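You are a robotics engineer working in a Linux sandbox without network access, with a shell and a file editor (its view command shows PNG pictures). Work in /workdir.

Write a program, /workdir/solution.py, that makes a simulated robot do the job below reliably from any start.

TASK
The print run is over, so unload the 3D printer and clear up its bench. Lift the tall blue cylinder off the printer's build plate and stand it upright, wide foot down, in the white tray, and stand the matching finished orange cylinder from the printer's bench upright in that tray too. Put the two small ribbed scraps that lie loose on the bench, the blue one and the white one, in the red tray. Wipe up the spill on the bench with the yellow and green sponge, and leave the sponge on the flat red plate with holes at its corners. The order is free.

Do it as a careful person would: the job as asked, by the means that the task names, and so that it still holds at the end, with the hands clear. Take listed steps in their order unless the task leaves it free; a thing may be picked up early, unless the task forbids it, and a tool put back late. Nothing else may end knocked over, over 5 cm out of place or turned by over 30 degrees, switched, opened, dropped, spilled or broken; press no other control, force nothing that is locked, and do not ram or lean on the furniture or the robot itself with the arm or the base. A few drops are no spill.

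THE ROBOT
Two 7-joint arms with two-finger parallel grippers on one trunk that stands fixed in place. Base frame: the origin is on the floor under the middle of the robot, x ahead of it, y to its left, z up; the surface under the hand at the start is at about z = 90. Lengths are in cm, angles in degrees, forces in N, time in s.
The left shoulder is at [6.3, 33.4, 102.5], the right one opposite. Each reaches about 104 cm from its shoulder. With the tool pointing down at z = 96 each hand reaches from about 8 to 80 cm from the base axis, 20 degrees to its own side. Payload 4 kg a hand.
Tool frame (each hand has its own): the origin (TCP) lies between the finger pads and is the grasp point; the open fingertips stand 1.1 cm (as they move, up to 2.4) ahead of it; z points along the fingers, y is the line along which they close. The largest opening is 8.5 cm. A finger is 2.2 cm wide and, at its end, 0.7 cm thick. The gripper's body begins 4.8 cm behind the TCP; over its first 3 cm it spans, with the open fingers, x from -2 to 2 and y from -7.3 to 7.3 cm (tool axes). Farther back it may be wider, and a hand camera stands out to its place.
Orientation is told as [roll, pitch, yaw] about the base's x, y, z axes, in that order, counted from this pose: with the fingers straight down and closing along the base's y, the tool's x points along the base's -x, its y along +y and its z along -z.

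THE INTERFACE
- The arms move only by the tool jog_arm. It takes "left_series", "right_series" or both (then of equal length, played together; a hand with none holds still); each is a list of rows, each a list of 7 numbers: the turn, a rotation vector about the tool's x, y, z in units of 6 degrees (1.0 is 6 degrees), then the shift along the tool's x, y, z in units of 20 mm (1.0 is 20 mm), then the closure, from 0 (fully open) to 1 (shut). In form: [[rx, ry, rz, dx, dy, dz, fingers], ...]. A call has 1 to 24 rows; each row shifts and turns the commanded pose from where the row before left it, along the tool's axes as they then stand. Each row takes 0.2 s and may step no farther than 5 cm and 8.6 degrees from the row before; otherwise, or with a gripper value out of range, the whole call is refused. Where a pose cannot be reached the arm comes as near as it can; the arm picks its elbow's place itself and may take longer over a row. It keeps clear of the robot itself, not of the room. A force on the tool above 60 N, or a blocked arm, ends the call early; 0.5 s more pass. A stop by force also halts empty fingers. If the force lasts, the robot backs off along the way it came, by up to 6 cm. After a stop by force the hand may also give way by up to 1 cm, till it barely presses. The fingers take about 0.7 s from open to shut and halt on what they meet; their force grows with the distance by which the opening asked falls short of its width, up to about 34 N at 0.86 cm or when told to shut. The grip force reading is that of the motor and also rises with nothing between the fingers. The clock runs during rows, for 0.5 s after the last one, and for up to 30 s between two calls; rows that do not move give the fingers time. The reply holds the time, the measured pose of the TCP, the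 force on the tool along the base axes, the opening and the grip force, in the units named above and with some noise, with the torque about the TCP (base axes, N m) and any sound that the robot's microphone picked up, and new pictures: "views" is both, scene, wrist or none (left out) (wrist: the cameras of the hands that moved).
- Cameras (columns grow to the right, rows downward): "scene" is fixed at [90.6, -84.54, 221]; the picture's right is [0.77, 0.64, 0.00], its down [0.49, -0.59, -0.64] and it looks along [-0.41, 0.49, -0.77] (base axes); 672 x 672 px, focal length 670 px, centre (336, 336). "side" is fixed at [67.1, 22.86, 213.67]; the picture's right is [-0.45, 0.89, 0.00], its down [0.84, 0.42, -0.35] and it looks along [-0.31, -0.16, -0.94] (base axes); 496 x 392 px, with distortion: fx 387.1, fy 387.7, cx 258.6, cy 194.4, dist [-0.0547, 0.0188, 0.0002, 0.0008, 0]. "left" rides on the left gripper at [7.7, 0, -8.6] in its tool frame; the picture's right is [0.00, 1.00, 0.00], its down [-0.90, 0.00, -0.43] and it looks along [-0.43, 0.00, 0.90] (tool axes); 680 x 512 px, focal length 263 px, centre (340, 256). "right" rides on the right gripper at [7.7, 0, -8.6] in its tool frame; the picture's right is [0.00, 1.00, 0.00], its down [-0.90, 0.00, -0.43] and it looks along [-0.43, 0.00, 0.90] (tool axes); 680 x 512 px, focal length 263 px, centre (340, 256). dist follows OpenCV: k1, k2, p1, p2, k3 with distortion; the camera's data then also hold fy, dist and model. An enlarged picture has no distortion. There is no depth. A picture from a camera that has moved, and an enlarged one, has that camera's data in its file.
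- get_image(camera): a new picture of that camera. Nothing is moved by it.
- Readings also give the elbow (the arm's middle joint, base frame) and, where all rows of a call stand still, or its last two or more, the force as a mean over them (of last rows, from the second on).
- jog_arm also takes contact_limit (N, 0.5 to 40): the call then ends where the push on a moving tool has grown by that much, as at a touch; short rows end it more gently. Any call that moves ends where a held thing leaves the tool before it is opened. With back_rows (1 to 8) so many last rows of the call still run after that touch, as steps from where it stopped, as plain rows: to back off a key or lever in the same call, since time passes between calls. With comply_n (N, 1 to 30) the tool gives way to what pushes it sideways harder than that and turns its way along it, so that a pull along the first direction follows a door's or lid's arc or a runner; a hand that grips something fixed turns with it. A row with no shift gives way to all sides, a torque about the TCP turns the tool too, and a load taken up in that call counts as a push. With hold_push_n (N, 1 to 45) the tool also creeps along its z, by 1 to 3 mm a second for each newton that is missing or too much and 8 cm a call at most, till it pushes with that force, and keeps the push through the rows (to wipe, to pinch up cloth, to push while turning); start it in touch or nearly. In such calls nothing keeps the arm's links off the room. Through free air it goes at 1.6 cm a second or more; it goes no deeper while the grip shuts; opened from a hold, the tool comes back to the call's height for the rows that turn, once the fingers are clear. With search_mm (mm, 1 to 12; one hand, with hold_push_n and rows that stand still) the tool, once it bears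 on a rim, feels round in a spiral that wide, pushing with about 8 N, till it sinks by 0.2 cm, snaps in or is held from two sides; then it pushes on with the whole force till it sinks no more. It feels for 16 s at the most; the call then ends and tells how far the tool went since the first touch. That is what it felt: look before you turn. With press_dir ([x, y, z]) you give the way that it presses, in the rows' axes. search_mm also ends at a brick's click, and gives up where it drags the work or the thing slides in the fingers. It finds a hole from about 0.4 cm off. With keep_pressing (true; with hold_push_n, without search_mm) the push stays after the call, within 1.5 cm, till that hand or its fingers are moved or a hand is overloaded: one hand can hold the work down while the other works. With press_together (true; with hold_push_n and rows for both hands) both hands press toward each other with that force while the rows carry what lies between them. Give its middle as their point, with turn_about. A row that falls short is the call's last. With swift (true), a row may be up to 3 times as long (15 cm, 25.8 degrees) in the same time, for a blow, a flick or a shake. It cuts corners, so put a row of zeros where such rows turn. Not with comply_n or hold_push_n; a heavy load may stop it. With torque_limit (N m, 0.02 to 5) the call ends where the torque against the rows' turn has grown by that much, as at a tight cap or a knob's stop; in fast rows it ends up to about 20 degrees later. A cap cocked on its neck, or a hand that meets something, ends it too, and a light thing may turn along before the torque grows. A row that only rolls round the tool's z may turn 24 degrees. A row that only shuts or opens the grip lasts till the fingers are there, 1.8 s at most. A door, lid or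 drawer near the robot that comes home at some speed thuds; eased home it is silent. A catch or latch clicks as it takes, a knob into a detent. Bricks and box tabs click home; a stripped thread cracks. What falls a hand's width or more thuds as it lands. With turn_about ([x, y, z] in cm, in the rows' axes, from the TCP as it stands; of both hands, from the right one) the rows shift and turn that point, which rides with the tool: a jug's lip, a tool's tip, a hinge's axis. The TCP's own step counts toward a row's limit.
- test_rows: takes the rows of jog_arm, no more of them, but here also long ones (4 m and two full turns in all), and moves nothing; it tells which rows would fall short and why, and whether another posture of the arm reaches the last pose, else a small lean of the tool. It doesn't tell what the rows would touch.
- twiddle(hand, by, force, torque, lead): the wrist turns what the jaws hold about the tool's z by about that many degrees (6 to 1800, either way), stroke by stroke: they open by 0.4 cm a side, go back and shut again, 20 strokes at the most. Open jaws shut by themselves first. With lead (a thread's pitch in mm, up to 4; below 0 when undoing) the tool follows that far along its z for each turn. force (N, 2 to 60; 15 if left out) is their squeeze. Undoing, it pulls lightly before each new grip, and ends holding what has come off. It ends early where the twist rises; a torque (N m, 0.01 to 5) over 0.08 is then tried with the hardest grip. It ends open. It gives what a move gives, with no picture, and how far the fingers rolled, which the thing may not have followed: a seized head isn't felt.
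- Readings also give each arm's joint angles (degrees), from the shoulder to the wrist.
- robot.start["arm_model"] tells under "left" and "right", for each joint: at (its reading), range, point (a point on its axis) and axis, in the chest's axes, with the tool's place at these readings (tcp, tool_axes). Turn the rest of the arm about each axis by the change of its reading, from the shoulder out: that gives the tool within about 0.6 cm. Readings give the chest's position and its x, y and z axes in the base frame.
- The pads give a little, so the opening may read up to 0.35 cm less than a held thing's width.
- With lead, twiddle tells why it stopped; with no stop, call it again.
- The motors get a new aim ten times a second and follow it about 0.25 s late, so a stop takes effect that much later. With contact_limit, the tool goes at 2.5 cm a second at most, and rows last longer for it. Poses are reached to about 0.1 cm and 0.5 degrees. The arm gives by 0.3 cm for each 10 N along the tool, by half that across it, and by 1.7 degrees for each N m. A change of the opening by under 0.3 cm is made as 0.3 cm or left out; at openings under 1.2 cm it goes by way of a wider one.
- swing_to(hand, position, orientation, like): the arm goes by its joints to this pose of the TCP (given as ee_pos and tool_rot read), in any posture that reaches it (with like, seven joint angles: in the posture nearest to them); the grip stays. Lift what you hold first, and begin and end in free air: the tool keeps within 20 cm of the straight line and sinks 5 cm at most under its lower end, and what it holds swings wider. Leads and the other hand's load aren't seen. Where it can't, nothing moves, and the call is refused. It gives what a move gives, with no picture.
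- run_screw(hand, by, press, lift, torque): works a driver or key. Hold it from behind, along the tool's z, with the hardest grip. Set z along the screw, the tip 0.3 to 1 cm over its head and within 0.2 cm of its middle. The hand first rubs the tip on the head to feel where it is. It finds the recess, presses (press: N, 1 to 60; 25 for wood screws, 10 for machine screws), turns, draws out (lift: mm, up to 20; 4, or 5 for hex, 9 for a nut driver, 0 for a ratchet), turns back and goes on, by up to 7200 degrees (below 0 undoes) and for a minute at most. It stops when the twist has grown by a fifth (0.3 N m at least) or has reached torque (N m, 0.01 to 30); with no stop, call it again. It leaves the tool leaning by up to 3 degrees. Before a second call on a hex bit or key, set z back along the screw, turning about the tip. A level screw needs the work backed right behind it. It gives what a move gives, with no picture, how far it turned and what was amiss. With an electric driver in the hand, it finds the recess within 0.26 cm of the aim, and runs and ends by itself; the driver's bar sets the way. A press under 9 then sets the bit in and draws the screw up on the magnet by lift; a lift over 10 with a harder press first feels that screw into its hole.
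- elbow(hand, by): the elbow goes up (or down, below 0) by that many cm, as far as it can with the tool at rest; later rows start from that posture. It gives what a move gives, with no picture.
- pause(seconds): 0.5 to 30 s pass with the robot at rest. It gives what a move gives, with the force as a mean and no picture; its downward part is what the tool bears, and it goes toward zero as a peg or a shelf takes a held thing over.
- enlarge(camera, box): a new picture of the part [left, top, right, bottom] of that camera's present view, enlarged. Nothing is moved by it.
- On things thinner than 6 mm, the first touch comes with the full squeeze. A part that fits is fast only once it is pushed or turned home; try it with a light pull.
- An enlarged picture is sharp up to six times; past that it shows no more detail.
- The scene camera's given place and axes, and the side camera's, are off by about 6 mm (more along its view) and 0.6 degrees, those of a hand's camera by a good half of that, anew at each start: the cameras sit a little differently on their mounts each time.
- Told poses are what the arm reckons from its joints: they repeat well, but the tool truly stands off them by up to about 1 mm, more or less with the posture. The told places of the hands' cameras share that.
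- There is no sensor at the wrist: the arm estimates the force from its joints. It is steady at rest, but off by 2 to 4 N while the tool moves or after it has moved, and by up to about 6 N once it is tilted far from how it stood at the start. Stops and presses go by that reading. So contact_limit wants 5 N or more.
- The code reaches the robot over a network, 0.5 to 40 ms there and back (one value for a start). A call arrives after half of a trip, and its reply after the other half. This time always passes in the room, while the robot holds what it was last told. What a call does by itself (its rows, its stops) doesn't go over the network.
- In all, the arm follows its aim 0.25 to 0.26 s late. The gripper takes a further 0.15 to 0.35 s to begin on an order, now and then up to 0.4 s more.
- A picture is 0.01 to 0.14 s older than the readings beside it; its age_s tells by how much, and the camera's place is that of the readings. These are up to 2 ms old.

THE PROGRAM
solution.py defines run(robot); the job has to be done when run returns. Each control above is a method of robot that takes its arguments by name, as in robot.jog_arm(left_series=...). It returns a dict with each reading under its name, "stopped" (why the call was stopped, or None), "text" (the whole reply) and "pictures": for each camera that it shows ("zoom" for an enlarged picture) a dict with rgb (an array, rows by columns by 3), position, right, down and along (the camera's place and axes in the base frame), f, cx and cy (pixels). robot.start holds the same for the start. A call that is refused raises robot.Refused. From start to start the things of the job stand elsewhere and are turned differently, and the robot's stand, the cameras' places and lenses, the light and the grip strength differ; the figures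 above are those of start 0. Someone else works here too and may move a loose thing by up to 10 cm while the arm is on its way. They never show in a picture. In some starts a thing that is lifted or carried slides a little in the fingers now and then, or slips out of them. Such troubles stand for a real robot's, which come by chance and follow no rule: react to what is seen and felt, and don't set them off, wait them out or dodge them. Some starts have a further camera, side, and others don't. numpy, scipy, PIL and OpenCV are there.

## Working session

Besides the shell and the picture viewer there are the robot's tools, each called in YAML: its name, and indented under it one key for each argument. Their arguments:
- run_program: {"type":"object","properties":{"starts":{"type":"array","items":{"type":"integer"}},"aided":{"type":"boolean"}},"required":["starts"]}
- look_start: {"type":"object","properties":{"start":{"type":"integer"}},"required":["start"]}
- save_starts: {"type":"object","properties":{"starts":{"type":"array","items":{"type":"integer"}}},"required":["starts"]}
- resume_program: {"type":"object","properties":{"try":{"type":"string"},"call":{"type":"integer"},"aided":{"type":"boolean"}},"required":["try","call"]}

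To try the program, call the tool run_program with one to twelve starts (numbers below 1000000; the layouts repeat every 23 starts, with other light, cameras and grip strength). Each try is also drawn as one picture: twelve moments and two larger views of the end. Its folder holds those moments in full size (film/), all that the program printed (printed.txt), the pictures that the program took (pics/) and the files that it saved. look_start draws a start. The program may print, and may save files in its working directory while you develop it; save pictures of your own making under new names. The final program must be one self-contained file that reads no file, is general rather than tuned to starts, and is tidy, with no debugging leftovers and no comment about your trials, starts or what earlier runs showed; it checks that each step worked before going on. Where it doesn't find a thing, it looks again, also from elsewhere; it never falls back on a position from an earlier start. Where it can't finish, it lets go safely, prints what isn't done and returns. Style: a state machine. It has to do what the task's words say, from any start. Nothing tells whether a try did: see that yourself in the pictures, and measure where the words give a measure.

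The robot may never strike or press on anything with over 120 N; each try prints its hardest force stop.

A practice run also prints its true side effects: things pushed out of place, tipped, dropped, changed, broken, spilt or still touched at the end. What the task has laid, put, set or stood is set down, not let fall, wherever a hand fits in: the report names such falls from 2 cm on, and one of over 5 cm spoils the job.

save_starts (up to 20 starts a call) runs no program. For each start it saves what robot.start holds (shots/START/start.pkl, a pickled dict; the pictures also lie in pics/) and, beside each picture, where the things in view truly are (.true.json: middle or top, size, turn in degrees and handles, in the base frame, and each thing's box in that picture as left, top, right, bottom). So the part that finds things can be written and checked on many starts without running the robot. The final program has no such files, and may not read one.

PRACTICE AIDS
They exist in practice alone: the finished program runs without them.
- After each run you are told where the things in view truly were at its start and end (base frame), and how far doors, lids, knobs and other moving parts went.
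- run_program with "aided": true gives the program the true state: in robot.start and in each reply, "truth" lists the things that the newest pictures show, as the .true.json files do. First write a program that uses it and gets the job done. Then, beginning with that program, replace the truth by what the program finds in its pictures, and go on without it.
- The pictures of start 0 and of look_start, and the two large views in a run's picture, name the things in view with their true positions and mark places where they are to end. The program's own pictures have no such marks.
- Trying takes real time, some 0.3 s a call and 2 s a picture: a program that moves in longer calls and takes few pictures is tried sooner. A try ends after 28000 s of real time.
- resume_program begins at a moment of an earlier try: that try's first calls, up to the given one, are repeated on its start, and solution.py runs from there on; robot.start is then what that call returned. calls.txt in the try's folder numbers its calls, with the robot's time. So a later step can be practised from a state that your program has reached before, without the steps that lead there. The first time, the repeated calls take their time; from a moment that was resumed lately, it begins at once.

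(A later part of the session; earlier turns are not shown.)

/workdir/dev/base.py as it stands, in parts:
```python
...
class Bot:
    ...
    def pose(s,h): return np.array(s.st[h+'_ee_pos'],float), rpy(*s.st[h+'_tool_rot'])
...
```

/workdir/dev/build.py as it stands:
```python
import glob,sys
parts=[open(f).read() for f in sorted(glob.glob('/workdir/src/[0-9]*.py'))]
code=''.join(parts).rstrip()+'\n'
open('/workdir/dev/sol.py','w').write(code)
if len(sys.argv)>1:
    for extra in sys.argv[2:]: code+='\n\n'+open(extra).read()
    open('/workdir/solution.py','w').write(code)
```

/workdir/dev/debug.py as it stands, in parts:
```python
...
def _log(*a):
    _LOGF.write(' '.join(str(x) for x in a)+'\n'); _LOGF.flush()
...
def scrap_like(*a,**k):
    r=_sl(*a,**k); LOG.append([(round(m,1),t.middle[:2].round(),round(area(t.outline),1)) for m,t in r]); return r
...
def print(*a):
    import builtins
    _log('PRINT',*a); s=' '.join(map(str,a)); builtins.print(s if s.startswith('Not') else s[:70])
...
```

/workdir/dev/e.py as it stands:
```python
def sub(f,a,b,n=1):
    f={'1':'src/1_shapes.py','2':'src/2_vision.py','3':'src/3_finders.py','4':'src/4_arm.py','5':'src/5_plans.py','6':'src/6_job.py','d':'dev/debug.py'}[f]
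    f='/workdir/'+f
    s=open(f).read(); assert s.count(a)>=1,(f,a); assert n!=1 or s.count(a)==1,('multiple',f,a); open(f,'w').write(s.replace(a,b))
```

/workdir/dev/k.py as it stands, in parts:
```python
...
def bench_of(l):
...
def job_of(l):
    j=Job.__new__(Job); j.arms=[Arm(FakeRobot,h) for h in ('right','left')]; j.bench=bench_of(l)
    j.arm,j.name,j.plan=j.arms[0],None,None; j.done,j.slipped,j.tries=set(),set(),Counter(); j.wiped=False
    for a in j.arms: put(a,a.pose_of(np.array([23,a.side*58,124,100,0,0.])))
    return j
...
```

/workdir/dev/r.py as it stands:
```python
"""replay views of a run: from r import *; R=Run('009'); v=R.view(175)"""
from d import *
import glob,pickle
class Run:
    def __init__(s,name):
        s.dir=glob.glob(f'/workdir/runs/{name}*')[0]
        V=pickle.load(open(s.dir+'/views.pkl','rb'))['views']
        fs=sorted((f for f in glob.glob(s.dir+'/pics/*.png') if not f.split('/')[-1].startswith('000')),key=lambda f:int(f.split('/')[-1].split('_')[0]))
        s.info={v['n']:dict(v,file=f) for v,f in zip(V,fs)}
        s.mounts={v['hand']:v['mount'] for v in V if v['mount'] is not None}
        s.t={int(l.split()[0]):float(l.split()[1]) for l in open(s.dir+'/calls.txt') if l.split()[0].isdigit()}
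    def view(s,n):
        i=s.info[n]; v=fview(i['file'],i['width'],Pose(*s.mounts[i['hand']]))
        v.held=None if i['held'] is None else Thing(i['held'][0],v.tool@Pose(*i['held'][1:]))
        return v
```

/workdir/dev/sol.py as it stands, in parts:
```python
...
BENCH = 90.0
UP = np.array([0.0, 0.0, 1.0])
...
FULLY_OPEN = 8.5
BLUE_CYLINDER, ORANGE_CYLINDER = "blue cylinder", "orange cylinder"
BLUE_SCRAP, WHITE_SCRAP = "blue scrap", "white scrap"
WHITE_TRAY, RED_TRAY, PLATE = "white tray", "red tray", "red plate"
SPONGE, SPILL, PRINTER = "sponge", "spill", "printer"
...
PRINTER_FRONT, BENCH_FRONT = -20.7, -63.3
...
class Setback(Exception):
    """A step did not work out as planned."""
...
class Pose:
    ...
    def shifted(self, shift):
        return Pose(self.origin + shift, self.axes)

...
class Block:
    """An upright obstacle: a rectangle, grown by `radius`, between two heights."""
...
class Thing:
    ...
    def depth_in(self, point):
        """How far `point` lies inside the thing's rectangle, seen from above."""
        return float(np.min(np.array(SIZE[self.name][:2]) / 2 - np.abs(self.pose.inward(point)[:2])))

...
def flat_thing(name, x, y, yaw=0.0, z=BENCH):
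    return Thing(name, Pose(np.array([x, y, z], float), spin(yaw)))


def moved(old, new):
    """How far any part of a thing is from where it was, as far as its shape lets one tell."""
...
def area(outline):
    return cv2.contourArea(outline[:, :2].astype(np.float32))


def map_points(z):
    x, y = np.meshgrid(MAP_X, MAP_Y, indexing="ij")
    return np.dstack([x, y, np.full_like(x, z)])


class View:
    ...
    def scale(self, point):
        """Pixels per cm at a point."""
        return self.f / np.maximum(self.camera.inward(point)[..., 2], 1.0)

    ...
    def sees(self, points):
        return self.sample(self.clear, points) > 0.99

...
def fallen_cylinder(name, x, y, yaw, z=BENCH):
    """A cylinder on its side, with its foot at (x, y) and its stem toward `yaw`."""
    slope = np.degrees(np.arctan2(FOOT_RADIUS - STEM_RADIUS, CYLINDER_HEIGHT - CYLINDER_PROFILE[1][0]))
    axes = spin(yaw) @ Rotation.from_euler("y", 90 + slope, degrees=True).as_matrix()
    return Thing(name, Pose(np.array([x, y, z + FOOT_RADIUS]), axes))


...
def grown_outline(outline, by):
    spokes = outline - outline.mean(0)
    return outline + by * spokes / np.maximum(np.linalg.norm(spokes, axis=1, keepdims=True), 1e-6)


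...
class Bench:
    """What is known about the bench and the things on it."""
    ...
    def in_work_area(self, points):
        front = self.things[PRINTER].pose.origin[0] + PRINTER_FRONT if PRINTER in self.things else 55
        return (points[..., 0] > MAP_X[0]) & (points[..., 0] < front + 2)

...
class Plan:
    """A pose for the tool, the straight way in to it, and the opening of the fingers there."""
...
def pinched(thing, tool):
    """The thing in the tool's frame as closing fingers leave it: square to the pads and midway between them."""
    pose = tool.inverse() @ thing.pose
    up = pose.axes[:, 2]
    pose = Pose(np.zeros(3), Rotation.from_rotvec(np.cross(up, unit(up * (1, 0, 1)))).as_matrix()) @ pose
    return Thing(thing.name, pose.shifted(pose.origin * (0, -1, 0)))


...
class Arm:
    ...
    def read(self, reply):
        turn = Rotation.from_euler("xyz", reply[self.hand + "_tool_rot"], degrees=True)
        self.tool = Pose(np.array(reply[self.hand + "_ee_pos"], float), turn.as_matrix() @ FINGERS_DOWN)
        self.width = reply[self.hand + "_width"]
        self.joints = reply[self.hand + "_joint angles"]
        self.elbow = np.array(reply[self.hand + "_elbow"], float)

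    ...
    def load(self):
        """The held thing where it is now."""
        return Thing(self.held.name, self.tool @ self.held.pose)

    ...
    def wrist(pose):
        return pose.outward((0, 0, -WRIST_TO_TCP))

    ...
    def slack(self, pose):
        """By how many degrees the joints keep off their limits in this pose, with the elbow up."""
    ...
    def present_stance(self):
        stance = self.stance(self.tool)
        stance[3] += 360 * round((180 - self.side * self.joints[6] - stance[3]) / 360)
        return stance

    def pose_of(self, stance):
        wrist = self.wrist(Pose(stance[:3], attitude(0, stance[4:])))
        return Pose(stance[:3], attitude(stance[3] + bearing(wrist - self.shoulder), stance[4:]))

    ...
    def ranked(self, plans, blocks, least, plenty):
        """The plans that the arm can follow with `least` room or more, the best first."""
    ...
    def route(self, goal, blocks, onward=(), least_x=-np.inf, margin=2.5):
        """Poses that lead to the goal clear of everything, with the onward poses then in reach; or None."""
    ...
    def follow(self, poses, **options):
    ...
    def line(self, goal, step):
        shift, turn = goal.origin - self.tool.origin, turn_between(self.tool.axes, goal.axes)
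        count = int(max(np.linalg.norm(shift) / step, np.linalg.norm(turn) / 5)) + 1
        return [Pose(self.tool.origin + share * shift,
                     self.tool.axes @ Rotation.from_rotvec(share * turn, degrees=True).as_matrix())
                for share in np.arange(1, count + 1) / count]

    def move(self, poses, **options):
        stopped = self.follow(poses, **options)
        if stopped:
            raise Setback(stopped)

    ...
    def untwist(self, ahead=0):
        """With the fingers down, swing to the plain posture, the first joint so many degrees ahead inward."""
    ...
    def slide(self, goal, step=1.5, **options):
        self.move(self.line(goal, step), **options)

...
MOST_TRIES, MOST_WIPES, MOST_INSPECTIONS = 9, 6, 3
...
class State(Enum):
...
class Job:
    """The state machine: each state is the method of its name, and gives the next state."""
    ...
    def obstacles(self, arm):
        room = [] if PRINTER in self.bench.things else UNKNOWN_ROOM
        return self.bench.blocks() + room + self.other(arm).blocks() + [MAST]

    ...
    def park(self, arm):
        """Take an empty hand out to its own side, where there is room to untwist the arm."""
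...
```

```bash
cd /workdir && sed -n 240,275p runs/033_start225/log.txt | cut -c1-180; grep -n "BENCH_FRONT\|MAP_X =\|MAP_X,\|PRINTER_FRONT" src/*.py; grep -m1 "find printer" runs/033_start225/log.txt
```

```text
== RECOVER white scrap call 292 cpu 19
== CHOOSE white scrap call 294 cpu 19
== FIND white scrap call 294 cpu 19
 look 299_left [41, 19, 117, 102, 0, 0] w 7.69 j [34, 9, 16, 75, -2, 96, 82]
  find red tray [41.03 16.08 90.  ] yaw -10 | [(0.94)]
  litter [([37.7, 20.4], [0.7, 1.5]), ([40.1, 16.1], [1.3, 0.9]), ([40.8, 12.2], [1.4, 1.1])]
 look 302_left [41, 8, 110, 96, 0, 0] w 7.69 j [44, 16, 11, 78, -3, 87, 87]
  find white scrap None | [[]]
 look 305_left [40, 6, 121, 99, 0, 0] w 7.69 j [44, 19, 10, 52, -4, 109, 84]
  find white scrap [ 6.97 35.06 90.  ] yaw 91 area 5.4 | [[((2.6), ([ 7., 35.]), 5.4)]]
 look 308_left [13, 30, 109, 73, -7, 19] w 7.69 j [38, -21, -7, 118, 6, 101, 116]
  find white scrap None | [[]]
 look 311_left [37, 4, 120, 92, -8, -13] w 7.69 j [30, 15, -2, 64, -15, 101, 85]
  find white scrap [ 6.53 34.74 90.  ] yaw 57 area 3.6 | [[((2.4), ([ 7., 35.]), 3.6)]]
 look 314_left [12, 30, 109, 75, -7, 19] w 7.69 j [37, -21, -9, 117, 5, 101, 115]
  find white scrap None | [[]]
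 look 317_left [48, 5, 120, 70, 13, -15] w 7.69 j [28, 13, -1, 67, -6, 81, 110]
  find white scrap None | [[]]
 look 320_left [25, 17, 120, 84, 17, 6] w 7.69 j [42, -13, -13, 91, 14, 97, 107]
  find white scrap None | [[]]
 look 323_left [48, 28, 120, 117, 8, -13] w 7.69 j [11, 10, 19, 70, -17, 95, 65]
  find white scrap None | [[]]
 look 328_right [30, -32, 122, 216, 0, 0] w 6.09 j [27, -9, 19, 83, 3, 106, 32]
  find white scrap None | [[]]
 look 331_right [43, -34, 120, 206, 14, 5] w 6.09 j [20, -2, 26, 82, -5, 86, 25]
  find white scrap None | [[]]
 look 336_left [30, 47, 122, 110, 0, 0] w 7.69 j [-1, -4, 26, 79, 2, 105, 68]
  find white scrap [ 6.54 33.53 90.  ] yaw 82 area 4.9 | [[((2.7), ([ 7., 34.]), 4.9), ((2.4), ([ 5., 30.]), 6.0)]]
 look 339_left [12, 38, 109, 78, -20, -3] w 7.69 j [-16, -18, 5, 116, 5, 101, 100]
  find white scrap None | [[]]
 look 342_left [45, 52, 120, 104, 11, -9] w 7.69 j [-25, 14, 16, 64, -19, 99, 77]
  find white scrap None | [[]]
 look 347_right [30, -56, 121, 203, -1, 0] w 6.09 j [-1, 4, 47, 73, -2, 105, 27]
  find white scrap None | [[]]
 look 350_right [44, -53, 120, 189, 14, -5] w 6.09 j [6, 5, 40, 76, -7, 85, 14]
  find white scrap None | [[]]
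src/1_shapes.py:46:PRINTER_FRONT, BENCH_FRONT = -20.7, -63.3
src/2_vision.py:14:MAP_X, MAP_Y = np.arange(5, 85, 0.5), np.arange(-125, 85, 0.5)
src/2_vision.py:40:    x, y = np.meshgrid(MAP_X, MAP_Y, indexing="ij")
src/3_finders.py:396:        return self.things[PRINTER].pose.origin[0] + BENCH_FRONT + 10
src/3_finders.py:399:        front = self.things[PRINTER].pose.origin[0] + PRINTER_FRONT if PRINTER in self.things else 55
src/5_plans.py:92:        depth = max(cylinder.pose.origin[0] - (printer.pose.origin[0] + PRINTER_FRONT + inside), 7)
  find printer [78.12  7.68  0.  ] yaw 0 | []
```

```bash
cd /workdir && python3 - <<'EOF'
import re,glob,collections
import numpy as np
rows=[]
for d in sorted(glob.glob('runs/02[5-9]*')+glob.glob('runs/03*')):
    try: L=open(d+'/log.txt').read().split('\n')
    except: continue
    st=None
    for l in L:
        if l.startswith('=='): st=l.split(' call')[0][3:]
        m=re.match(r' look (\d+)_(\w+) (\[.*?\]) w \S+ j (\[.*\])',l)
        if m: rows.append((d[5:],int(m[1]),st,m[2],eval(m[3]),eval(m[4])))
print(len(rows))
for r in rows:
    j=r[5]
    if r[2].split()[0] in('GRIP','CARRY','WIPE') and not -65<j[0]+j[2]<125: print(r)
print(collections.Counter((r[2].split()[0],not -65<r[5][0]+r[5][2]<112) for r in rows))
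EOF
python3 - <<'EOF'
import pickle
s=pickle.load(open('/workdir/shots/0/start.pkl','rb'))
for h in ('right','left'): print(s['arm_model'][h]['range'])
EOF
grep -h "too low" runs/0[23]*/log.txt | wc -l; grep -l "too low" runs/0[0-3]*/log.txt
```

```text
1995
('028_start101', 184, 'CARRY orange cylinder', 'right', [32, -8, 107, 236, 0, 0], [85, 9, 50, 95, -7, 80, 66])
('028_start114', 260, 'CARRY orange cylinder', 'right', [29, -13, 108, 49, 34, -40], [-82, -19, -151, 102, 35, 90, -128])
('029_start202', 108, 'GRIP sponge', 'left', [27, 36, 102, 120, -6, -6], [67, -21, 61, 119, 12, 77, 34])
('029_start202', 125, 'WIPE sponge', 'left', [28, 20, 109, 92, 0, 0], [91, -14, 48, 106, 10, 83, 75])
('029_start202', 129, 'CARRY sponge', 'left', [35, 51, 99, 52, 0, 0], [96, -12, 122, 111, 12, 64, 118])
('029_start210', 197, 'CARRY orange cylinder', 'right', [31, -9, 107, 205, 0, 0], [84, 5, 46, 97, -4, 79, 32])
('033_start216', 179, 'CARRY orange cylinder', 'right', [29, -9, 107, 243, 0, 0], [90, 4, 48, 99, -3, 79, 69])
('033_start223', 200, 'GRIP orange cylinder', 'right', [38, -42, 101, 274, 35, 28], [63, -10, 116, 129, -44, 57, 120])
('033_start223', 202, 'GRIP orange cylinder', 'right', [39, -42, 99, 274, 35, 28], [67, -15, 116, 130, -43, 51, 119])
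Counter({('FIND', False): 687, ('GRIP', False): 366, ('SURVEY', False): 294, ('CHECK', False): 207, ('CARRY', False): 202, ('INSPECT', False): 164, ('WIPE', False): 41, ('SURVEY', True): 14, ('FIND', True): 7, ('CARRY', True): 7, ('GRIP', True): 3, ('CHECK', True): 2, ('WIPE', True): 1})
[[-175.0, 175.0], [-126.0, 126.0], [-175.0, 175.0], [2.0, 145.0], [-175.0, 175.0], [-117.0, 117.0], [-175.0, 175.0]]
[[-175.0, 175.0], [-126.0, 126.0], [-175.0, 175.0], [2.0, 145.0], [-175.0, 175.0], [-117.0, 117.0], [-175.0, 175.0]]
28
runs/033_start223/log.txt
```

```bash
cd /workdir/dev && python3 - <<'EOF'
from e import sub
sub('3','''            plain = (((view.saturation < 0.2) & (view.value > 0.5) & ~mask) | accounted)[around & view.clear].mean()
''','''            most_tint, least_light = (0.3, 0.25) if bench.fell_near(scrap) else (0.2, 0.5)
            bare = (view.saturation < most_tint) & (view.value > least_light) & ~mask
            plain = (bare | accounted)[around & view.clear].mean()
''')
sub('3','''    dropped = scrap.name in bench.drops and moved(bench.drops[scrap.name], scrap) < 15
    on_edge = dropped and sides[0] > 0.45''','''    on_edge = bench.fell_near(scrap) and sides[0] > 0.45''')
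sub('3','''            if not (fits and bench.in_work_area(scrap.middle) and view.sees(grown_outline(outline, 0.3)).all()):
''','''            on_bench = bench.in_work_area(scrap.middle) and x > bench.front_edge - 1.5
            if not (fits and on_bench and view.sees(grown_outline(outline, 0.3)).all()):
''')
sub('3','''    @property
    def safe_x(self):
        """From here on, a thing that falls will stay on the bench."""
        return self.things[PRINTER].pose.origin[0] + BENCH_FRONT + 10
''','''    @property
    def front_edge(self):
        return self.things[PRINTER].pose.origin[0] + BENCH_FRONT

    @property
    def safe_x(self):
        """From here on, a thing that falls will stay on the bench."""
        return self.front_edge + 10
''')
sub('3','''    def note_moves(self, view, but):
''','''    def fell_near(self, thing):
        """Whether the thing has left the hand near this place; it may then stand on edge, in a deep shadow."""
        return thing.name in self.drops and moved(self.drops[thing.name], thing) < 15

    def note_moves(self, view, but):
''')
EOF
cd .. && python3 dev/build.py x dev/debug.py && cd dev && python3 t13.py 033_start225 35.3,8.6,90.9 53 56 59 62 65 68
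cat > t14.py <<'EOF'
"""false pale candidates when any place counts as a drop place"""
from r import *
from k import bench_of
from multiprocessing import Pool
Bench.fell_near=lambda self,t: True
def one(d):
    name=d.split('/')[-1]; lay=int(name.split('start')[1])%23; R=Run(name); out=[]
    b=bench_of(lay); ws=b.things.pop(WHITE_SCRAP); bs=b.things.pop(BLUE_SCRAP)
    for n in R.info:
        if R.info[n]['hand'] not in R.mounts: continue
        view=R.view(n)
        if view.held is not None: continue
        for mark,scrap in scrap_like(WHITE_SCRAP,[view],b,True):
            kind='TRUE' if moved(ws,scrap)<2 else 'blue' if moved(bs,scrap)<2 else 'redtray' if b.things[RED_TRAY].depth_in(scrap.middle)>0 else 'whitetray' if b.things[WHITE_TRAY].depth_in(scrap.middle)>-1.5 else 'other'
            rel=scrap.middle-b.things[PRINTER].pose.origin
            out.append((kind,name,n,rel[:2].round().tolist(),round(area(scrap.outline),1),round(float(view.scale(scrap.middle)),1),round(float(mark),1)))
    return out,len(R.info)
if __name__=='__main__':
    ds=sorted(d for p in sys.argv[1:] for d in glob.glob(f'/workdir/runs/{p}*'))
    o=Pool(6).map(one,ds); res=[r for x,_ in o for r in x]
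    print(sum(n for _,n in o),Counter(r[0] for r in res))
    for r in res:
        if r[0] in('other','whitetray'): print(*r)
EOF
time python3 t14.py 033 030
```

```text
53 -> None
56 (35.2, 8.3) area 1.09 [1.73 0.82] plain 0.78 1.0 ribbed True
56 -> [35.2   8.27 90.  ]
59 (35.4, 8.3) area 1.18 [2.28 0.63] plain 0.83 1.0 ribbed True
59 -> [35.38  8.31 90.  ]
62 (35.5, 8.6) area 0.85 [2.08 0.56] plain 0.84 1.0 ribbed True
62 -> [35.54  8.61 90.  ]
65 (35.4, 8.8) area 1.13 [2.04 0.7 ] plain 0.8 1.0 ribbed True
65 -> [35.38  8.76 90.  ]
68 (35.7, 8.2) area 0.8 [2.34 0.46] plain 0.82 1.0 ribbed True
68 -> [35.73  8.23 90.  ]
896 Counter({'redtray': 188, 'TRUE': 104, 'other': 86, 'blue': 1, 'whitetray': 1})
other 030_start100 9 [-32.0, 96.0] 4.9 4.2 2.4
other 030_start100 9 [-31.0, 92.0] 2.1 4.3 1.2
other 030_start100 9 [-31.0, 89.0] 1.4 4.4 0.6
other 030_start100 15 [-25.0, -41.0] 1.7 5.8 1.2
other 030_start100 21 [-26.0, -41.0] 1.6 8.6 1.4
other 030_start114 9 [-31.0, 97.0] 5.7 4.2 2.2
other 030_start114 15 [-25.0, -41.0] 1.6 5.9 1.1
other 030_start201 18 [-30.0, 90.0] 1.4 4.1 0.5
other 030_start202 9 [-31.0, 95.0] 6.2 4.2 2.0
other 030_start202 15 [-25.0, -41.0] 1.7 5.8 1.2
other 030_start202 21 [-26.0, -40.0] 1.5 8.5 1.4
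other 030_start202 31 [-64.0, -62.0] 3.9 9.0 2.9
other 030_start213 18 [-31.0, 96.0] 5.5 4.1 2.2
other 030_start213 56 [-42.0, -48.0] 4.4 9.6 3.1
other 030_start213 60 [-63.0, -75.0] 5.2 9.9 3.1
other 030_start213 60 [-42.0, -48.0] 4.8 14.0 3.6
other 030_start213 153 [-64.0, 24.0] 5.1 8.1 3.0
other 030_start213 231 [-32.0, 97.0] 2.3 5.9 1.7
other 030_start213 234 [-40.0, 46.0] 2.7 5.5 1.8
other 030_start214 53 [-33.0, -53.0] 4.4 8.8 3.1
other 030_start214 56 [-33.0, -53.0] 4.5 9.6 3.2
other 030_start214 60 [-33.0, -53.0] 4.8 13.4 3.6
other 030_start214 221 [-25.0, -40.0] 2.3 6.3 1.7
other 030_start215 15 [-25.0, -41.0] 1.3 5.9 0.9
other 030_start215 18 [-23.0, -109.0] 3.8 4.3 2.1
other 030_start221 6 [-25.0, -41.0] 1.6 6.1 1.1
other 033_start216 6 [-30.0, 89.0] 2.2 4.2 1.2
other 033_start216 9 [-31.0, 97.0] 6.1 4.3 2.1
other 033_start216 18 [-64.0, -53.0] 5.0 6.8 2.8
other 033_start216 189 [-29.0, 1.0] 2.6 7.5 2.0
other 033_start218 9 [-31.0, 96.0] 6.7 4.2 1.9
other 033_start218 15 [-26.0, -41.0] 1.5 5.9 1.0
other 033_start219 18 [-30.0, 96.0] 5.4 4.2 2.2
other 033_start219 181 [-25.0, -38.0] 1.3 7.4 1.0
other 033_start220 6 [-64.0, -58.0] 3.5 6.6 2.4
other 033_start220 9 [-64.0, -67.0] 4.3 6.3 2.7
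other 033_start220 18 [-30.0, 96.0] 7.4 4.2 1.8
other 033_start220 31 [-25.0, -41.0] 2.0 10.6 2.0
other 033_start220 35 [-63.0, -75.0] 4.9 9.8 3.3
other 033_start222 17 [-30.0, 97.0] 8.8 3.8 1.3
other 033_start222 20 [-30.0, 97.0] 6.3 4.1 2.0
whitetray 033_start223 171 [-57.0, -27.0] 1.3 6.7 0.9
other 033_start224 21 [-26.0, -41.0] 1.5 8.8 1.3
other 033_start224 53 [-55.0, -46.0] 4.9 9.2 3.2
other 033_start224 56 [-55.0, -46.0] 5.0 9.8 3.2
other 033_start224 60 [-55.0, -46.0] 5.6 13.8 3.4
other 033_start224 125 [-64.0, -31.0] 8.4 7.3 2.1
other 033_start225 6 [-25.0, -41.0] 1.7 5.8 1.2
other 033_start225 12 [-25.0, -49.0] 2.0 5.2 1.3
other 033_start225 18 [-30.0, 97.0] 6.3 4.2 2.0
other 033_start225 21 [-26.0, -40.0] 1.6 8.7 1.4
other 033_start225 56 [-43.0, 1.0] 1.1 10.3 1.1
other 033_start225 59 [-43.0, 1.0] 1.2 7.2 0.9
other 033_start225 62 [-43.0, 1.0] 0.9 6.5 0.3
other 033_start225 65 [-43.0, 1.0] 1.1 8.1 0.9
other 033_start225 68 [-43.0, 1.0] 0.8 7.8 0.4
other 033_start225 76 [-26.0, -39.0] 1.5 6.6 1.1
other 033_start225 95 [-28.0, -115.0] 1.5 6.3 1.1
other 033_start225 103 [-43.0, 2.0] 1.5 7.2 1.2
other 033_start225 216 [-43.0, 1.0] 1.9 8.4 1.8
other 033_start225 243 [-43.0, 1.0] 1.6 7.3 1.3
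other 033_start225 255 [-43.0, 1.0] 0.9 7.0 0.5
other 033_start225 264 [-43.0, 0.0] 0.8 7.0 0.3
other 033_start225 273 [-26.0, -39.0] 1.5 7.7 1.2
other 033_start225 276 [-44.0, 2.0] 2.7 7.2 2.0
other 033_start225 302 [-43.0, 1.0] 1.5 9.4 1.5
other 033_start225 311 [-43.0, 1.0] 1.0 6.5 0.5
other 033_start225 317 [-43.0, 1.0] 0.9 8.9 0.7
other 033_start225 320 [-42.0, 0.0] 0.9 6.9 0.4
other 033_start225 331 [-65.0, -42.0] 2.7 5.8 1.8
other 033_start225 331 [-44.0, 2.0] 2.3 6.8 1.8
other 033_start225 336 [-31.0, 98.0] 1.7 5.2 1.1
other 033_start225 366 [-42.0, 0.0] 1.0 8.8 0.8
other 033_start226 207 [-65.0, 3.0] 5.4 6.5 2.7
other 033_start226 207 [-65.0, 8.0] 8.9 6.8 2.0
other 033_start227 6 [-25.0, -41.0] 1.5 6.1 1.0
other 033_start227 12 [-25.0, -49.0] 1.8 5.2 1.2
other 033_start227 21 [-25.0, -40.0] 1.8 8.7 1.6
other 033_start227 183 [-26.0, -42.0] 1.5 6.9 1.1
other 033_start228 3 [-24.0, -49.0] 2.1 4.7 1.3
other 033_start228 12 [-64.0, -37.0] 2.8 7.1 2.2
other 033_start228 27 [-26.0, -40.0] 1.7 8.2 1.4
other 033_start228 179 [-63.0, -49.0] 2.7 7.9 2.2
other 033_start229 6 [-29.0, -0.0] 5.2 7.3 2.8
other 033_start229 9 [-31.0, 96.0] 4.3 4.2 2.2
other 033_start229 15 [-25.0, -41.0] 1.6 5.9 1.1
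other 033_start229 21 [-26.0, -40.0] 1.5 8.8 1.4
real	0m25.959s
user	0m49.875s
sys	0m0.728s
```

```bash
cd /workdir/dev && python3 - <<'EOF'
from e import sub
sub('3','''            most_tint, least_light = (0.3, 0.25) if bench.fell_near(scrap) else (0.2, 0.5)
            bare = (view.saturation < most_tint) & (view.value > least_light) & ~mask
            plain = (bare | accounted)[around & view.clear].mean()
''','''            plain, plain_or_shaded = (
                (((view.saturation < tint) & (view.value > light) & ~mask) | accounted)[around & view.clear].mean()
                for tint, light in ((0.2, 0.5), (0.3, 0.25)))
            alone = plain > 0.9 or (bench.fell_near(scrap) and plain > 0.65 and plain_or_shaded > 0.985)
''')
sub('3','''(plain > 0.9 and solid and''','''(alone and solid and''')
sub('3','x > bench.front_edge - 1.5','x > bench.front_edge + 0.5')
EOF
cd .. && python3 dev/build.py x dev/debug.py && cd dev && python3 t14.py 033 030 029 | grep -v "\-4[234].0, [012].0" | awk '$5+0<70 || NR==1' | grep -v " 9[0-9].0\]\| 8[0-9].0\]"
```

```text
1503 Counter({'redtray': 338, 'TRUE': 165, 'other': 67, 'blue': 2, 'whitetray': 2})
other 029_start202 15 [-25.0, -41.0] 1.2 5.8 0.6
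other 029_start202 278 [-43.0, 58.0] 1.3 6.3 0.6
other 029_start207 15 [-25.0, -42.0] 1.4 5.6 0.8
other 029_start208 15 [-25.0, -42.0] 1.6 5.4 1.0
other 029_start210 175 [-23.0, -111.0] 5.4 4.2 2.2
other 029_start212 12 [-25.0, -49.0] 2.1 5.0 1.3
other 029_start213 54 [-62.0, -112.0] 3.1 6.9 2.3
other 029_start213 79 [-47.0, -47.0] 1.5 9.5 1.5
other 029_start213 85 [-47.0, -47.0] 0.8 6.5 0.2
other 029_start213 88 [-47.0, -46.0] 1.5 6.9 1.2
other 029_start213 94 [-47.0, -46.0] 2.5 6.3 1.9
other 029_start213 148 [-47.0, -51.0] 2.3 4.7 1.3
other 029_start213 193 [-46.0, -47.0] 1.9 6.9 1.6
other 029_start213 233 [-46.0, -46.0] 1.4 7.7 1.1
other 029_start213 266 [-47.0, -47.0] 1.1 9.5 1.0
other 029_start213 269 [-47.0, -47.0] 0.9 6.8 0.4
other 029_start213 272 [-47.0, -47.0] 1.0 6.5 0.5
other 029_start213 275 [-47.0, -46.0] 1.5 6.9 1.2
other 029_start213 278 [-47.0, -47.0] 0.9 6.3 0.3
other 029_start213 307 [-46.0, -48.0] 1.9 6.7 1.5
whitetray 029_start213 310 [-56.0, -17.0] 1.4 7.1 1.1
other 029_start213 313 [-47.0, -46.0] 2.3 6.5 1.8
other 029_start213 316 [-47.0, -47.0] 0.8 6.4 0.1
other 029_start213 319 [-47.0, -46.0] 2.1 7.4 1.7
other 029_start213 322 [-47.0, -48.0] 2.0 5.8 1.4
other 029_start213 328 [-46.0, -48.0] 1.9 9.7 1.8
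other 029_start213 341 [-46.0, -48.0] 1.7 9.0 1.6
other 029_start213 344 [-46.0, -47.0] 1.5 6.6 1.2
other 029_start213 347 [-47.0, -47.0] 1.7 6.3 1.3
other 029_start213 350 [-46.0, -48.0] 1.7 8.7 1.6
other 029_start213 353 [-47.0, -47.0] 1.0 6.9 0.6
other 029_start213 369 [-47.0, -48.0] 2.1 7.2 1.7
other 029_start213 372 [-47.0, -46.0] 0.9 6.2 0.4
other 029_start213 404 [-39.0, 46.0] 2.5 5.5 1.6
other 029_start217 15 [-26.0, -42.0] 1.4 5.6 0.8
other 030_start100 15 [-25.0, -41.0] 1.7 5.8 1.0
other 030_start114 15 [-25.0, -41.0] 1.6 5.9 1.0
other 030_start202 15 [-25.0, -41.0] 1.7 5.8 1.1
other 030_start213 56 [-42.0, -48.0] 4.4 9.6 3.1
other 030_start213 60 [-42.0, -48.0] 4.8 14.0 3.6
other 030_start214 53 [-33.0, -53.0] 4.4 8.8 3.1
other 030_start214 56 [-33.0, -53.0] 4.5 9.6 3.2
other 030_start214 60 [-33.0, -53.0] 4.8 13.4 3.6
other 030_start215 15 [-25.0, -41.0] 1.3 5.9 0.7
other 030_start215 18 [-23.0, -109.0] 3.8 4.3 2.1
other 033_start218 15 [-26.0, -41.0] 1.5 5.9 0.9
whitetray 033_start223 171 [-57.0, -27.0] 1.3 6.7 0.9
other 033_start224 53 [-55.0, -46.0] 4.9 9.2 3.2
other 033_start224 56 [-55.0, -46.0] 5.0 9.8 3.2
other 033_start224 60 [-55.0, -46.0] 5.6 13.8 3.4
other 033_start225 6 [-25.0, -41.0] 1.7 5.8 1.1
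other 033_start225 12 [-25.0, -49.0] 2.0 5.2 1.3
other 033_start227 12 [-25.0, -49.0] 1.8 5.2 1.2
other 033_start228 3 [-24.0, -49.0] 2.1 4.7 1.3
other 033_start229 15 [-25.0, -41.0] 1.6 5.9 1.0
```

```bash
cd /workdir/dev && python3 - <<'EOF'
from e import sub
sub('4','''        if self.sag > 15 and self.elbow[2] < BENCH + 20:
            raise Setback("the elbow hangs too low to go on")
''','''        if self.drooping:
            raise Setback("the elbow hangs too low to go on")

    @property
    def drooping(self):
        return self.sag > 15 and self.elbow[2] < BENCH + 20
''')
sub('6','''        for pose in way_out:
            arm.slide(pose)
        if arm.held is None:
''','''        for pose in way_out:
            arm.slide(pose)
        if arm.drooping:
            self.straighten(arm)
        if arm.held is None:
''')
sub('6','''    def take_turn(self, arm):
''','''    def straighten(self, arm):
        """Take a hand whose elbow has sunk up into free air, and swing the arm to its plain posture there."""
        rises = [Plan(arm.tool, np.array([back, 0, min(arm.tool.origin[2] - 130, 0)]), arm.width, back)
                 for back in (0, 5, 10, 15)]
        for rise in itertools.islice(arm.ranked(rises, self.obstacles(arm), 0.1, 3.0), 1):
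            arm.follow(arm.line(rise.hover, 1.5))
        if arm.tool.origin[2] > 122:
            arm.untwist()

    def take_turn(self, arm):
''')
sub('6','''        giving_up = self.tries[self.name] >= MOST_TRIES
''','''        if abs(arm.joints[2]) > 90:
            self.park(arm)
        giving_up = self.tries[self.name] >= MOST_TRIES
''')
sub('6','"""Take an empty hand out to its own side','"""Take a hand out to its own side')
EOF
grep -n "mount\|find printer\|find red\|find white tray\|find sponge\|find blue cyl" ../runs/033_start223/log.txt | tail -12 | cut -c1-120
python3 - <<'EOF'
import pickle
V=pickle.load(open('/workdir/runs/033_start223/views.pkl','rb'))['views']
print({v['hand']:v['mount'] for v in V if v['mount'] is not None})
EOF
grep -m2 "find printer" ../runs/033_start223/log.txt
```

```text
74:  find red tray [50.07 15.54 90.  ] yaw -61 | [(0.97)]
88:  find red plate [45.3  32.64 90.  ] yaw 161 | [(0.98)]
91:  find sponge [31.58 31.14 90.  ] yaw 126 | [(0.93)]
97:  find sponge [31.66 31.21 90.  ] yaw 126 | [(0.92)]
123:  find sponge [45.35 32.62 91.8 ] yaw 160 | [(0.97)]
127:  find white tray [ 32.02 -16.79  90.  ] yaw 90 | []
129:  find blue cylinder [88.22  7.95 99.3 ] yaw 0 | [(0.91)]
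137:  find blue cylinder [88.93  7.99 99.3 ] yaw 0 | [(0.93)]
139:  find blue cylinder [88.22  7.82 99.3 ] yaw 0 | [(0.93)]
153:  find blue cylinder [ 33.71 -22.22  90.38] yaw 0 | [(0.93)]
157:  find white tray [ 31.79 -16.72  90.  ] yaw 90 | []
180:  find white tray [ 32.05 -16.74  90.  ] yaw 90 | []
{'right': (array([-0.37336113,  0.16595534,  1.17439315]), array([[ 9.99999913e-01,  4.17789908e-04,  0.00000000e+00],
       [-4.17789908e-04,  9.99999913e-01,  0.00000000e+00],
       [ 0.00000000e+00,  0.00000000e+00,  1.00000000e+00]])), 'left': (array([-0.51237399,  0.15230956, -0.1058784 ]), array([[ 9.99999567e-01, -9.30740994e-04,  0.00000000e+00],
       [ 9.30740994e-04,  9.99999567e-01,  0.00000000e+00],
       [ 0.00000000e+00,  0.00000000e+00,  1.00000000e+00]]))}
  find printer [88.25  7.76  0.  ] yaw 0 | []
  find printer [88.05  7.74  0.  ] yaw 0 | []
```

```bash
cd /workdir/dev && cat > hook.py <<'EOF'
def _survey(self):
    b=self.bench; T=b.things
    T[PRINTER]=flat_thing(PRINTER,88.05,7.74,0,0); T[RED_TRAY]=flat_thing(RED_TRAY,50.07,15.54,-61); T[PLATE]=flat_thing(PLATE,45.3,32.64,161)
    T[SPONGE]=flat_thing(SPONGE,45.35,32.62,160,91.8); T[WHITE_TRAY]=flat_thing(WHITE_TRAY,32.05,-16.74,90); T[BLUE_CYLINDER]=flat_thing(BLUE_CYLINDER,33.71,-22.22,0,90.38)
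    g=map_points(BENCH); b.bare=(g[...,0]>25)&(g[...,0]<66)
    b.clutter=[Block(np.array([60,-32.]),0,(3,2),90,96.5,.2)]
    a=self.arms[0]; a.mount=Pose(np.array([-0.373,0.166,1.174]),np.eye(3)); self.arms[1].mount=Pose(np.array([-0.512,0.152,-0.106]),np.eye(3))
    self.arms[1].closure=1-self.arms[1].width/FULLY_OPEN
    a.closure=1.0
    cyl=fallen_cylinder(ORANGE_CYLINDER,47.16,-35.21,218)
    a.held=pinched(cyl,a.pose_of(np.array([38.54,-41.98,92.88,274.35,35.27,27.95])))
    self.name=ORANGE_CYLINDER; self.done|={SPONGE,BLUE_CYLINDER,WHITE_SCRAP,BLUE_SCRAP}; self.wiped=True
    _log('joints',a.joints,a.elbow,a.tool.origin)
    return State.CARRY if a.sag<10 else State.RECOVER
Job.survey=_survey
Job.inspect=lambda self: State.FINISH
EOF
cd .. && python3 dev/build.py x dev/debug.py dev/hook.py && sed -n 200,216p runs/033_start223/calls.txt
```

```text
200 284.8 s get_image
201 286.1 s jog_arm
202 286.1 s get_image
203 288.6 s jog_arm
204 290.1 s jog_arm
205 291.6 s jog_arm
206 293.4 s jog_arm
207 294.4 s pause
208 294.7 s test_rows
209 300.0 s jog_arm
210 300.9 s elbow
211 303.8 s jog_arm
212 304.6 s elbow
213 305.7 s pause
214 306.7 s pause
215 307.7 s pause
216 307.9 s test_rows
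```

resume_program:
  try: "033_start223"
  call: 207

```text
start 223: the program ran to its end; ended at 326 s after 16 calls; force stops 0; side effects: none; picture: runs/034_start223/film.png
truly, at the start (base frame, cm): blue cylinder middle [88.3, 7.7, 106.1], turned -92.0 degrees; finished parts tray top [31.7, -16.9, 90.3], turned -90.0 degrees; printed cylinder middle [50.6, -32.4, 96.8], turned 166.0 degrees; support scrap middle [48.8, 0.6, 90.5], turned 93.0 degrees; scrap tray middle [50.1, 15.6, 91.7], turned -61.0 degrees; support scrap middle [52.6, -45.8, 90.5], turned 41.0 degrees; sponge middle [31.7, 31.1, 91.6]; printed base plate middle [45.5, 32.5, 90.9], turned -19.0 degrees; finished parts tray middle [31.7, -16.9, 91.5], turned -90.0 degrees; support scrap middle [49.2, 10.4, 90.9], turned 49.0 degrees; support scrap middle [53.2, 17.9, 90.9], turned 3.0 degrees; printer print button middle [66.9, -17.1, 105.2], slid to -0.0 (shut 0.0, open 0.2); cable chain middle [70.5, 13.7, 122.9], slid to 0.0 (shut 0.0, open 5.2); printer heat button middle [66.9, -20.3, 105.2], slid to -0.0 (shut 0.0, open 0.2); printer purge button middle [66.9, -23.5, 105.2], slid to -0.0 (shut 0.0, open 0.2); printer home button middle [66.9, -17.1, 102.4], slid to -0.0 (shut 0.0, open 0.2)
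truly, at the end (base frame, cm): blue cylinder middle [33.6, -22.3, 97.2], turned -154.0 degrees; finished parts tray top [31.7, -16.9, 90.3], turned -90.0 degrees; printed cylinder middle [32.0, -11.0, 97.2], turned -100.0 degrees; support scrap middle [52.7, 13.1, 90.9], turned 120.0 degrees; scrap tray middle [50.1, 15.6, 91.7], turned -61.0 degrees; support scrap middle [49.0, 15.1, 90.9], turned 80.0 degrees; sponge middle [45.5, 32.6, 93.4]; printed base plate middle [45.5, 32.5, 90.9], turned -19.0 degrees
truly, parts that move: printer print button slides from 0 (shut) to 2 (open) mm: -0 at the start, -0 to -0 on the way, -0 at the end; cable chain slides from 0 (shut) to 52 (open) mm: 0 at the start, 0 to 0 on the way, 0 at the end; printer heat button slides from 0 (shut) to 2 (open) mm: -0 at the start, -0 to -0 on the way, -0 at the end; printer purge button slides from 0 (shut) to 2 (open) mm: -0 at the start, -0 to -0 on the way, -0 at the end; printer home button slides from 0 (shut) to 2 (open) mm: -0 at the start, -0 to -0 on the way, -0 at the end; printer gantry slides from 0 (shut) to 162 (open) mm: 0 at the start, 0 to 0 on the way, 0 at the end; printer bed out button slides from 0 (shut) to 2 (open) mm: -0 at the start, -0 to -0 on the way, -0 at the end; printer stop button slides from 0 (shut) to 2 (open) mm: -0 at the start, -0 to -0 on the way, -0 at the end
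The job is done.
```

```bash
cd /workdir && cut -c1-200 runs/034_start223/log.txt
```

```text
joints [63.4, -11.3, 115.0, 128.7, -43.4, 56.0, 118.5] [  3.9  -40.5  143.89] [ 38.53 -42.08 100.81]
== CARRY orange cylinder call 0 cpu 1
  UNTWIST right [1, -1, 57, 71, 1, 109, 94] [ 22.98 -58.15 124.03]
  place ([31.3, -10.3, 101.3, 232.7, 33.6, -39.8], 2.7, 0.3) 0.3s
 look 007_right [31, -10, 108, 233, 34, -40] w 3.08 j [62, 22, -20, 98, 43, 102, 40]
  in hand (array([0., 0., 0.]), array([0., 0., 0.])) [0.8, 0.84]
== SET_DOWN orange cylinder call 7 cpu 1
  feel left 0.08 [ 31.33 -10.36 102.54]
  stop row 14 (right hand): the force on the tool changed by as much as [ 31.39 -10.28 101.3 ] w 3.08
  feel left 1.53 [ 31.39 -10.28 101.3 ]
  fingers 6.0 6.0 z 101.3
== CHECK orange cylinder call 11 cpu 1
 look 014_right [32, -14, 122, 223, 0, 0] w 6.0 j [33, 2, -4, 73, 0, 105, 44]
  find orange cylinder [ 32.13 -10.97  90.38] yaw 0 | [(0.83)]
  clutter now []
== CHOOSE orange cylinder call 14 cpu 1
== FINISH orange cylinder call 14 cpu 1
PRINT The job is done.
```

resume_program:
  try: "033_start223"
  call: 212

```text
start 223: the program ran to its end; ended at 363 s after 67 calls; force stops 0; side effects: none; picture: runs/035_start223/film.png
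truly, at the start (base frame, cm): blue cylinder middle [88.3, 7.7, 106.1], turned -92.0 degrees; finished parts tray top [31.7, -16.9, 90.3], turned -90.0 degrees; printed cylinder middle [50.6, -32.4, 96.8], turned 166.0 degrees; support scrap middle [48.8, 0.6, 90.5], turned 93.0 degrees; scrap tray middle [50.1, 15.6, 91.7], turned -61.0 degrees; support scrap middle [52.6, -45.8, 90.5], turned 41.0 degrees; sponge middle [31.7, 31.1, 91.6]; printed base plate middle [45.5, 32.5, 90.9], turned -19.0 degrees; finished parts tray middle [31.7, -16.9, 91.5], turned -90.0 degrees; support scrap middle [49.2, 10.4, 90.9], turned 49.0 degrees; support scrap middle [53.2, 17.9, 90.9], turned 3.0 degrees; printer print button middle [66.9, -17.1, 105.2], slid to -0.0 (shut 0.0, open 0.2); cable chain middle [70.5, 13.7, 122.9], slid to 0.0 (shut 0.0, open 5.2); printer heat button middle [66.9, -20.3, 105.2], slid to -0.0 (shut 0.0, open 0.2); printer purge button middle [66.9, -23.5, 105.2], slid to -0.0 (shut 0.0, open 0.2); printer home button middle [66.9, -17.1, 102.4], slid to -0.0 (shut 0.0, open 0.2)
truly, at the end (base frame, cm): blue cylinder middle [33.6, -22.3, 97.2], turned -154.0 degrees; finished parts tray top [31.7, -16.9, 90.3], turned -90.0 degrees; printed cylinder middle [31.9, -11.1, 97.2], turned -95.0 degrees; support scrap middle [52.7, 13.1, 90.9], turned 120.0 degrees; scrap tray middle [50.1, 15.6, 91.7], turned -61.0 degrees; support scrap middle [49.0, 15.1, 90.9], turned 80.0 degrees; sponge middle [45.5, 32.6, 93.4]; printed base plate middle [45.5, 32.5, 90.9], turned -19.0 degrees; finished parts tray middle [31.7, -16.9, 91.5], turned -90.0 degrees; support scrap middle [49.2, 10.4, 90.9], turned 49.0 degrees; printer print button middle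 [66.9, -17.1, 105.2], slid to -0.0 (shut 0.0, open 0.2); printer home button middle [66.9, -17.1, 102.4], slid to -0.0 (shut 0.0, open 0.2); printer heat button middle [66.9, -20.3, 105.2], slid to -0.0 (shut 0.0, open 0.2); printer unload button middle [66.9, -17.1, 99.7], slid to -0.0 (shut 0.0, open 0.2); printer bed out button middle [66.9, -20.3, 102.4], slid to -0.0 (shut 0.0, open 0.2); printer load button middle [66.9, -20.3, 99.7], slid to -0.0 (shut 0.0, open 0.2)
truly, parts that move: printer print button slides from 0 (shut) to 2 (open) mm: -0 at the start, -0 to -0 on the way, -0 at the end; cable chain slides from 0 (shut) to 52 (open) mm: 0 at the start, 0 to 0 on the way, 0 at the end; printer heat button slides from 0 (shut) to 2 (open) mm: -0 at the start, -0 to -0 on the way, -0 at the end; printer purge button slides from 0 (shut) to 2 (open) mm: -0 at the start, -0 to -0 on the way, -0 at the end; printer home button slides from 0 (shut) to 2 (open) mm: -0 at the start, -0 to -0 on the way, -0 at the end; printer unload button slides from 0 (shut) to 2 (open) mm: -0 at the start, -0 to -0 on the way, -0 at the end; printer bed out button slides from 0 (shut) to 2 (open) mm: -0 at the start, -0 to -0 on the way, -0 at the end; printer load button slides from 0 (shut) to 2 (open) mm: -0 at the start, -0 to -0 on the way, -0 at the end
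carry (orange cylinder): the elbow hangs too low to go on
carry (orange cylinder): the elbow hangs too low to go on
carry (orange cylinder): the elbow hangs too low to go on
carry (orange cylinder): the elbow hangs too low to go on
carry (orange cylinder): the elbow hangs too low to go on
carry (orange cylinder): the elbow hangs too low to go on
carry (orange cylinder): the elbow hangs too low to go on
carry (orange cylinder): the elbow hangs too low to go on
carry (orange cylinder): the elbow hangs too low to go on
carry (orange cylinder): the elbow hangs too low to go on
carry (orange cylinder): the elbow hangs too low to go on
carry (orange cylinder): the elbow hangs too low to go on
finish (orange cylinder): the elbow hangs too low to go on
Not done: the orange cylinder is not in the white tray.
```

```bash
cd /workdir && cut -c1-200 runs/035_start223/log.txt | head -40; sed -n 212,235p runs/035_start223/calls.txt
```

```text
joints [98.1, 95.3, 155.3, 98.8, -44.4, 109.6, 160.6] [ 1.91  8.7  98.38] [ 31.3  -10.33 107.72]
== RECOVER orange cylinder call 0 cpu 0
== CARRY orange cylinder call 3 cpu 0
!! SETBACK the elbow hangs too low to go on
PRINT carry (orange cylinder): the elbow hangs too low to go on
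== RECOVER orange cylinder call 5 cpu 0
== CARRY orange cylinder call 8 cpu 0
!! SETBACK the elbow hangs too low to go on
PRINT carry (orange cylinder): the elbow hangs too low to go on
== RECOVER orange cylinder call 10 cpu 0
== CARRY orange cylinder call 13 cpu 0
!! SETBACK the elbow hangs too low to go on
PRINT carry (orange cylinder): the elbow hangs too low to go on
== RECOVER orange cylinder call 15 cpu 0
== CARRY orange cylinder call 18 cpu 0
!! SETBACK the elbow hangs too low to go on
PRINT carry (orange cylinder): the elbow hangs too low to go on
== RECOVER orange cylinder call 20 cpu 0
== CARRY orange cylinder call 23 cpu 1
!! SETBACK the elbow hangs too low to go on
PRINT carry (orange cylinder): the elbow hangs too low to go on
== RECOVER orange cylinder call 25 cpu 1
== CARRY orange cylinder call 28 cpu 1
!! SETBACK the elbow hangs too low to go on
PRINT carry (orange cylinder): the elbow hangs too low to go on
== RECOVER orange cylinder call 30 cpu 1
== CARRY orange cylinder call 33 cpu 1
!! SETBACK the elbow hangs too low to go on
PRINT carry (orange cylinder): the elbow hangs too low to go on
== RECOVER orange cylinder call 35 cpu 1
== CARRY orange cylinder call 38 cpu 1
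!! SETBACK the elbow hangs too low to go on
PRINT carry (orange cylinder): the elbow hangs too low to go on
== RECOVER orange cylinder call 40 cpu 1
== CARRY orange cylinder call 43 cpu 1
!! SETBACK the elbow hangs too low to go on
PRINT carry (orange cylinder): the elbow hangs too low to go on
== RECOVER orange cylinder call 45 cpu 1
== CARRY orange cylinder call 48 cpu 1
!! SETBACK the elbow hangs too low to go on
212 304.6 s elbow
213 305.6 s pause
214 306.7 s pause
215 307.7 s pause
216 307.8 s test_rows
217 308.6 s elbow
218 309.6 s pause
219 310.6 s pause
220 311.7 s pause
221 311.7 s test_rows
222 312.5 s elbow
223 313.6 s pause
224 314.6 s pause
225 315.6 s pause
226 315.7 s test_rows
227 316.5 s elbow
228 317.5 s pause
229 318.5 s pause
230 319.6 s pause
231 319.6 s test_rows
232 320.4 s elbow
233 321.5 s pause
234 322.5 s pause
235 323.5 s pause
```

```bash
cd /workdir/dev && python3 - <<'EOF'
from k import *
j=job_of(16); a=j.arms[0]
p=a.pose_of(np.array([31.3,-10.3,107.7,232.7,33.6,-39.8]))
for z in (0,5,10,14,18,22):
    print(z,[round(float(a.slack(p.shifted(np.array([-b,0,z])))),1) for b in (-10,-5,0,5,10)], a.wrist(p.shifted(z*UP)))
EOF
```

```text
0 [46.7, 41.3, 35.4, 21.3, -8.7] [ 15.55   8.36 126.72]
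5 [35.1, 28.9, 22.1, 15.1, -8.7] [ 15.55   8.36 131.72]
10 [23.3, 16.5, 9.0, 1.2, -8.7] [ 15.55   8.36 136.72]
14 [13.8, 6.7, -1.3, -9.8, -8.7] [ 15.55   8.36 140.72]
18 [4.3, -3.2, -11.6, -20.5, -8.7] [ 15.55   8.36 144.72]
22 [-5.3, -12.9, -21.6, -31.0, -8.7] [ 15.55   8.36 148.72]
```

```bash
cd /workdir/dev && python3 - <<'EOF'
from e import sub
sub('6','''        rises = [Plan(arm.tool, np.array([back, 0, min(arm.tool.origin[2] - 130, 0)]), arm.width, back)
                 for back in (0, 5, 10, 15)]
        for rise in itertools.islice(arm.ranked(rises, self.obstacles(arm), 0.1, 3.0), 1):
            arm.follow(arm.line(rise.hover, 1.5))
        if arm.tool.origin[2] > 122:
            arm.untwist()
''','''        _, y, _, twist, _, _ = arm.present_stance()
        for x, outward in itertools.product((30, 25), (0, 15, 30)):
            stance = np.array([x, y + arm.side * outward, 126, np.clip(twist, 35, 325), 0, 0])
            poses = arm.route(arm.pose_of(stance), self.obstacles(arm))
            if poses is not None:
                arm.move(poses)
                arm.untwist()
                return
''')
EOF
cd .. && python3 dev/build.py x dev/debug.py dev/hook.py
```

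```text
(no output)
```

resume_program:
  try: "033_start223"
  call: 212

```text
start 223: the program ran to its end; ended at 346 s after 26 calls; force stops 0; side effects: none; picture: runs/036_start223/film.png
truly, at the start (base frame, cm): blue cylinder middle [88.3, 7.7, 106.1], turned -92.0 degrees; finished parts tray top [31.7, -16.9, 90.3], turned -90.0 degrees; printed cylinder middle [50.6, -32.4, 96.8], turned 166.0 degrees; support scrap middle [48.8, 0.6, 90.5], turned 93.0 degrees; scrap tray middle [50.1, 15.6, 91.7], turned -61.0 degrees; support scrap middle [52.6, -45.8, 90.5], turned 41.0 degrees; sponge middle [31.7, 31.1, 91.6]; printed base plate middle [45.5, 32.5, 90.9], turned -19.0 degrees; finished parts tray middle [31.7, -16.9, 91.5], turned -90.0 degrees; support scrap middle [49.2, 10.4, 90.9], turned 49.0 degrees; support scrap middle [53.2, 17.9, 90.9], turned 3.0 degrees; printer print button middle [66.9, -17.1, 105.2], slid to -0.0 (shut 0.0, open 0.2); cable chain middle [70.5, 13.7, 122.9], slid to 0.0 (shut 0.0, open 5.2); printer heat button middle [66.9, -20.3, 105.2], slid to -0.0 (shut 0.0, open 0.2); printer purge button middle [66.9, -23.5, 105.2], slid to -0.0 (shut 0.0, open 0.2); printer home button middle [66.9, -17.1, 102.4], slid to -0.0 (shut 0.0, open 0.2)
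truly, at the end (base frame, cm): blue cylinder middle [33.7, -22.3, 97.2], turned -154.0 degrees; finished parts tray top [31.7, -16.9, 90.3], turned -90.0 degrees; printed cylinder middle [31.9, -11.2, 97.2], turned -95.0 degrees; support scrap middle [52.7, 13.1, 90.9], turned 120.0 degrees; scrap tray middle [50.1, 15.6, 91.7], turned -61.0 degrees; support scrap middle [49.0, 15.1, 90.9], turned 80.0 degrees; sponge middle [45.5, 32.6, 93.4]; printed base plate middle [45.5, 32.5, 90.9], turned -19.0 degrees
truly, parts that move: printer print button slides from 0 (shut) to 2 (open) mm: -0 at the start, -0 to -0 on the way, -0 at the end; cable chain slides from 0 (shut) to 52 (open) mm: 0 at the start, 0 to 0 on the way, 0 at the end; printer heat button slides from 0 (shut) to 2 (open) mm: -0 at the start, -0 to -0 on the way, -0 at the end; printer purge button slides from 0 (shut) to 2 (open) mm: -0 at the start, -0 to -0 on the way, -0 at the end; printer home button slides from 0 (shut) to 2 (open) mm: -0 at the start, -0 to -0 on the way, -0 at the end; printer unload button slides from 0 (shut) to 2 (open) mm: -0 at the start, -0 to -0 on the way, -0 at the end; printer bed out button slides from 0 (shut) to 2 (open) mm: -0 at the start, -0 to -0 on the way, -0 at the end; printer load button slides from 0 (shut) to 2 (open) mm: -0 at the start, -0 to -0 on the way, -0 at the end
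The job is done.
```

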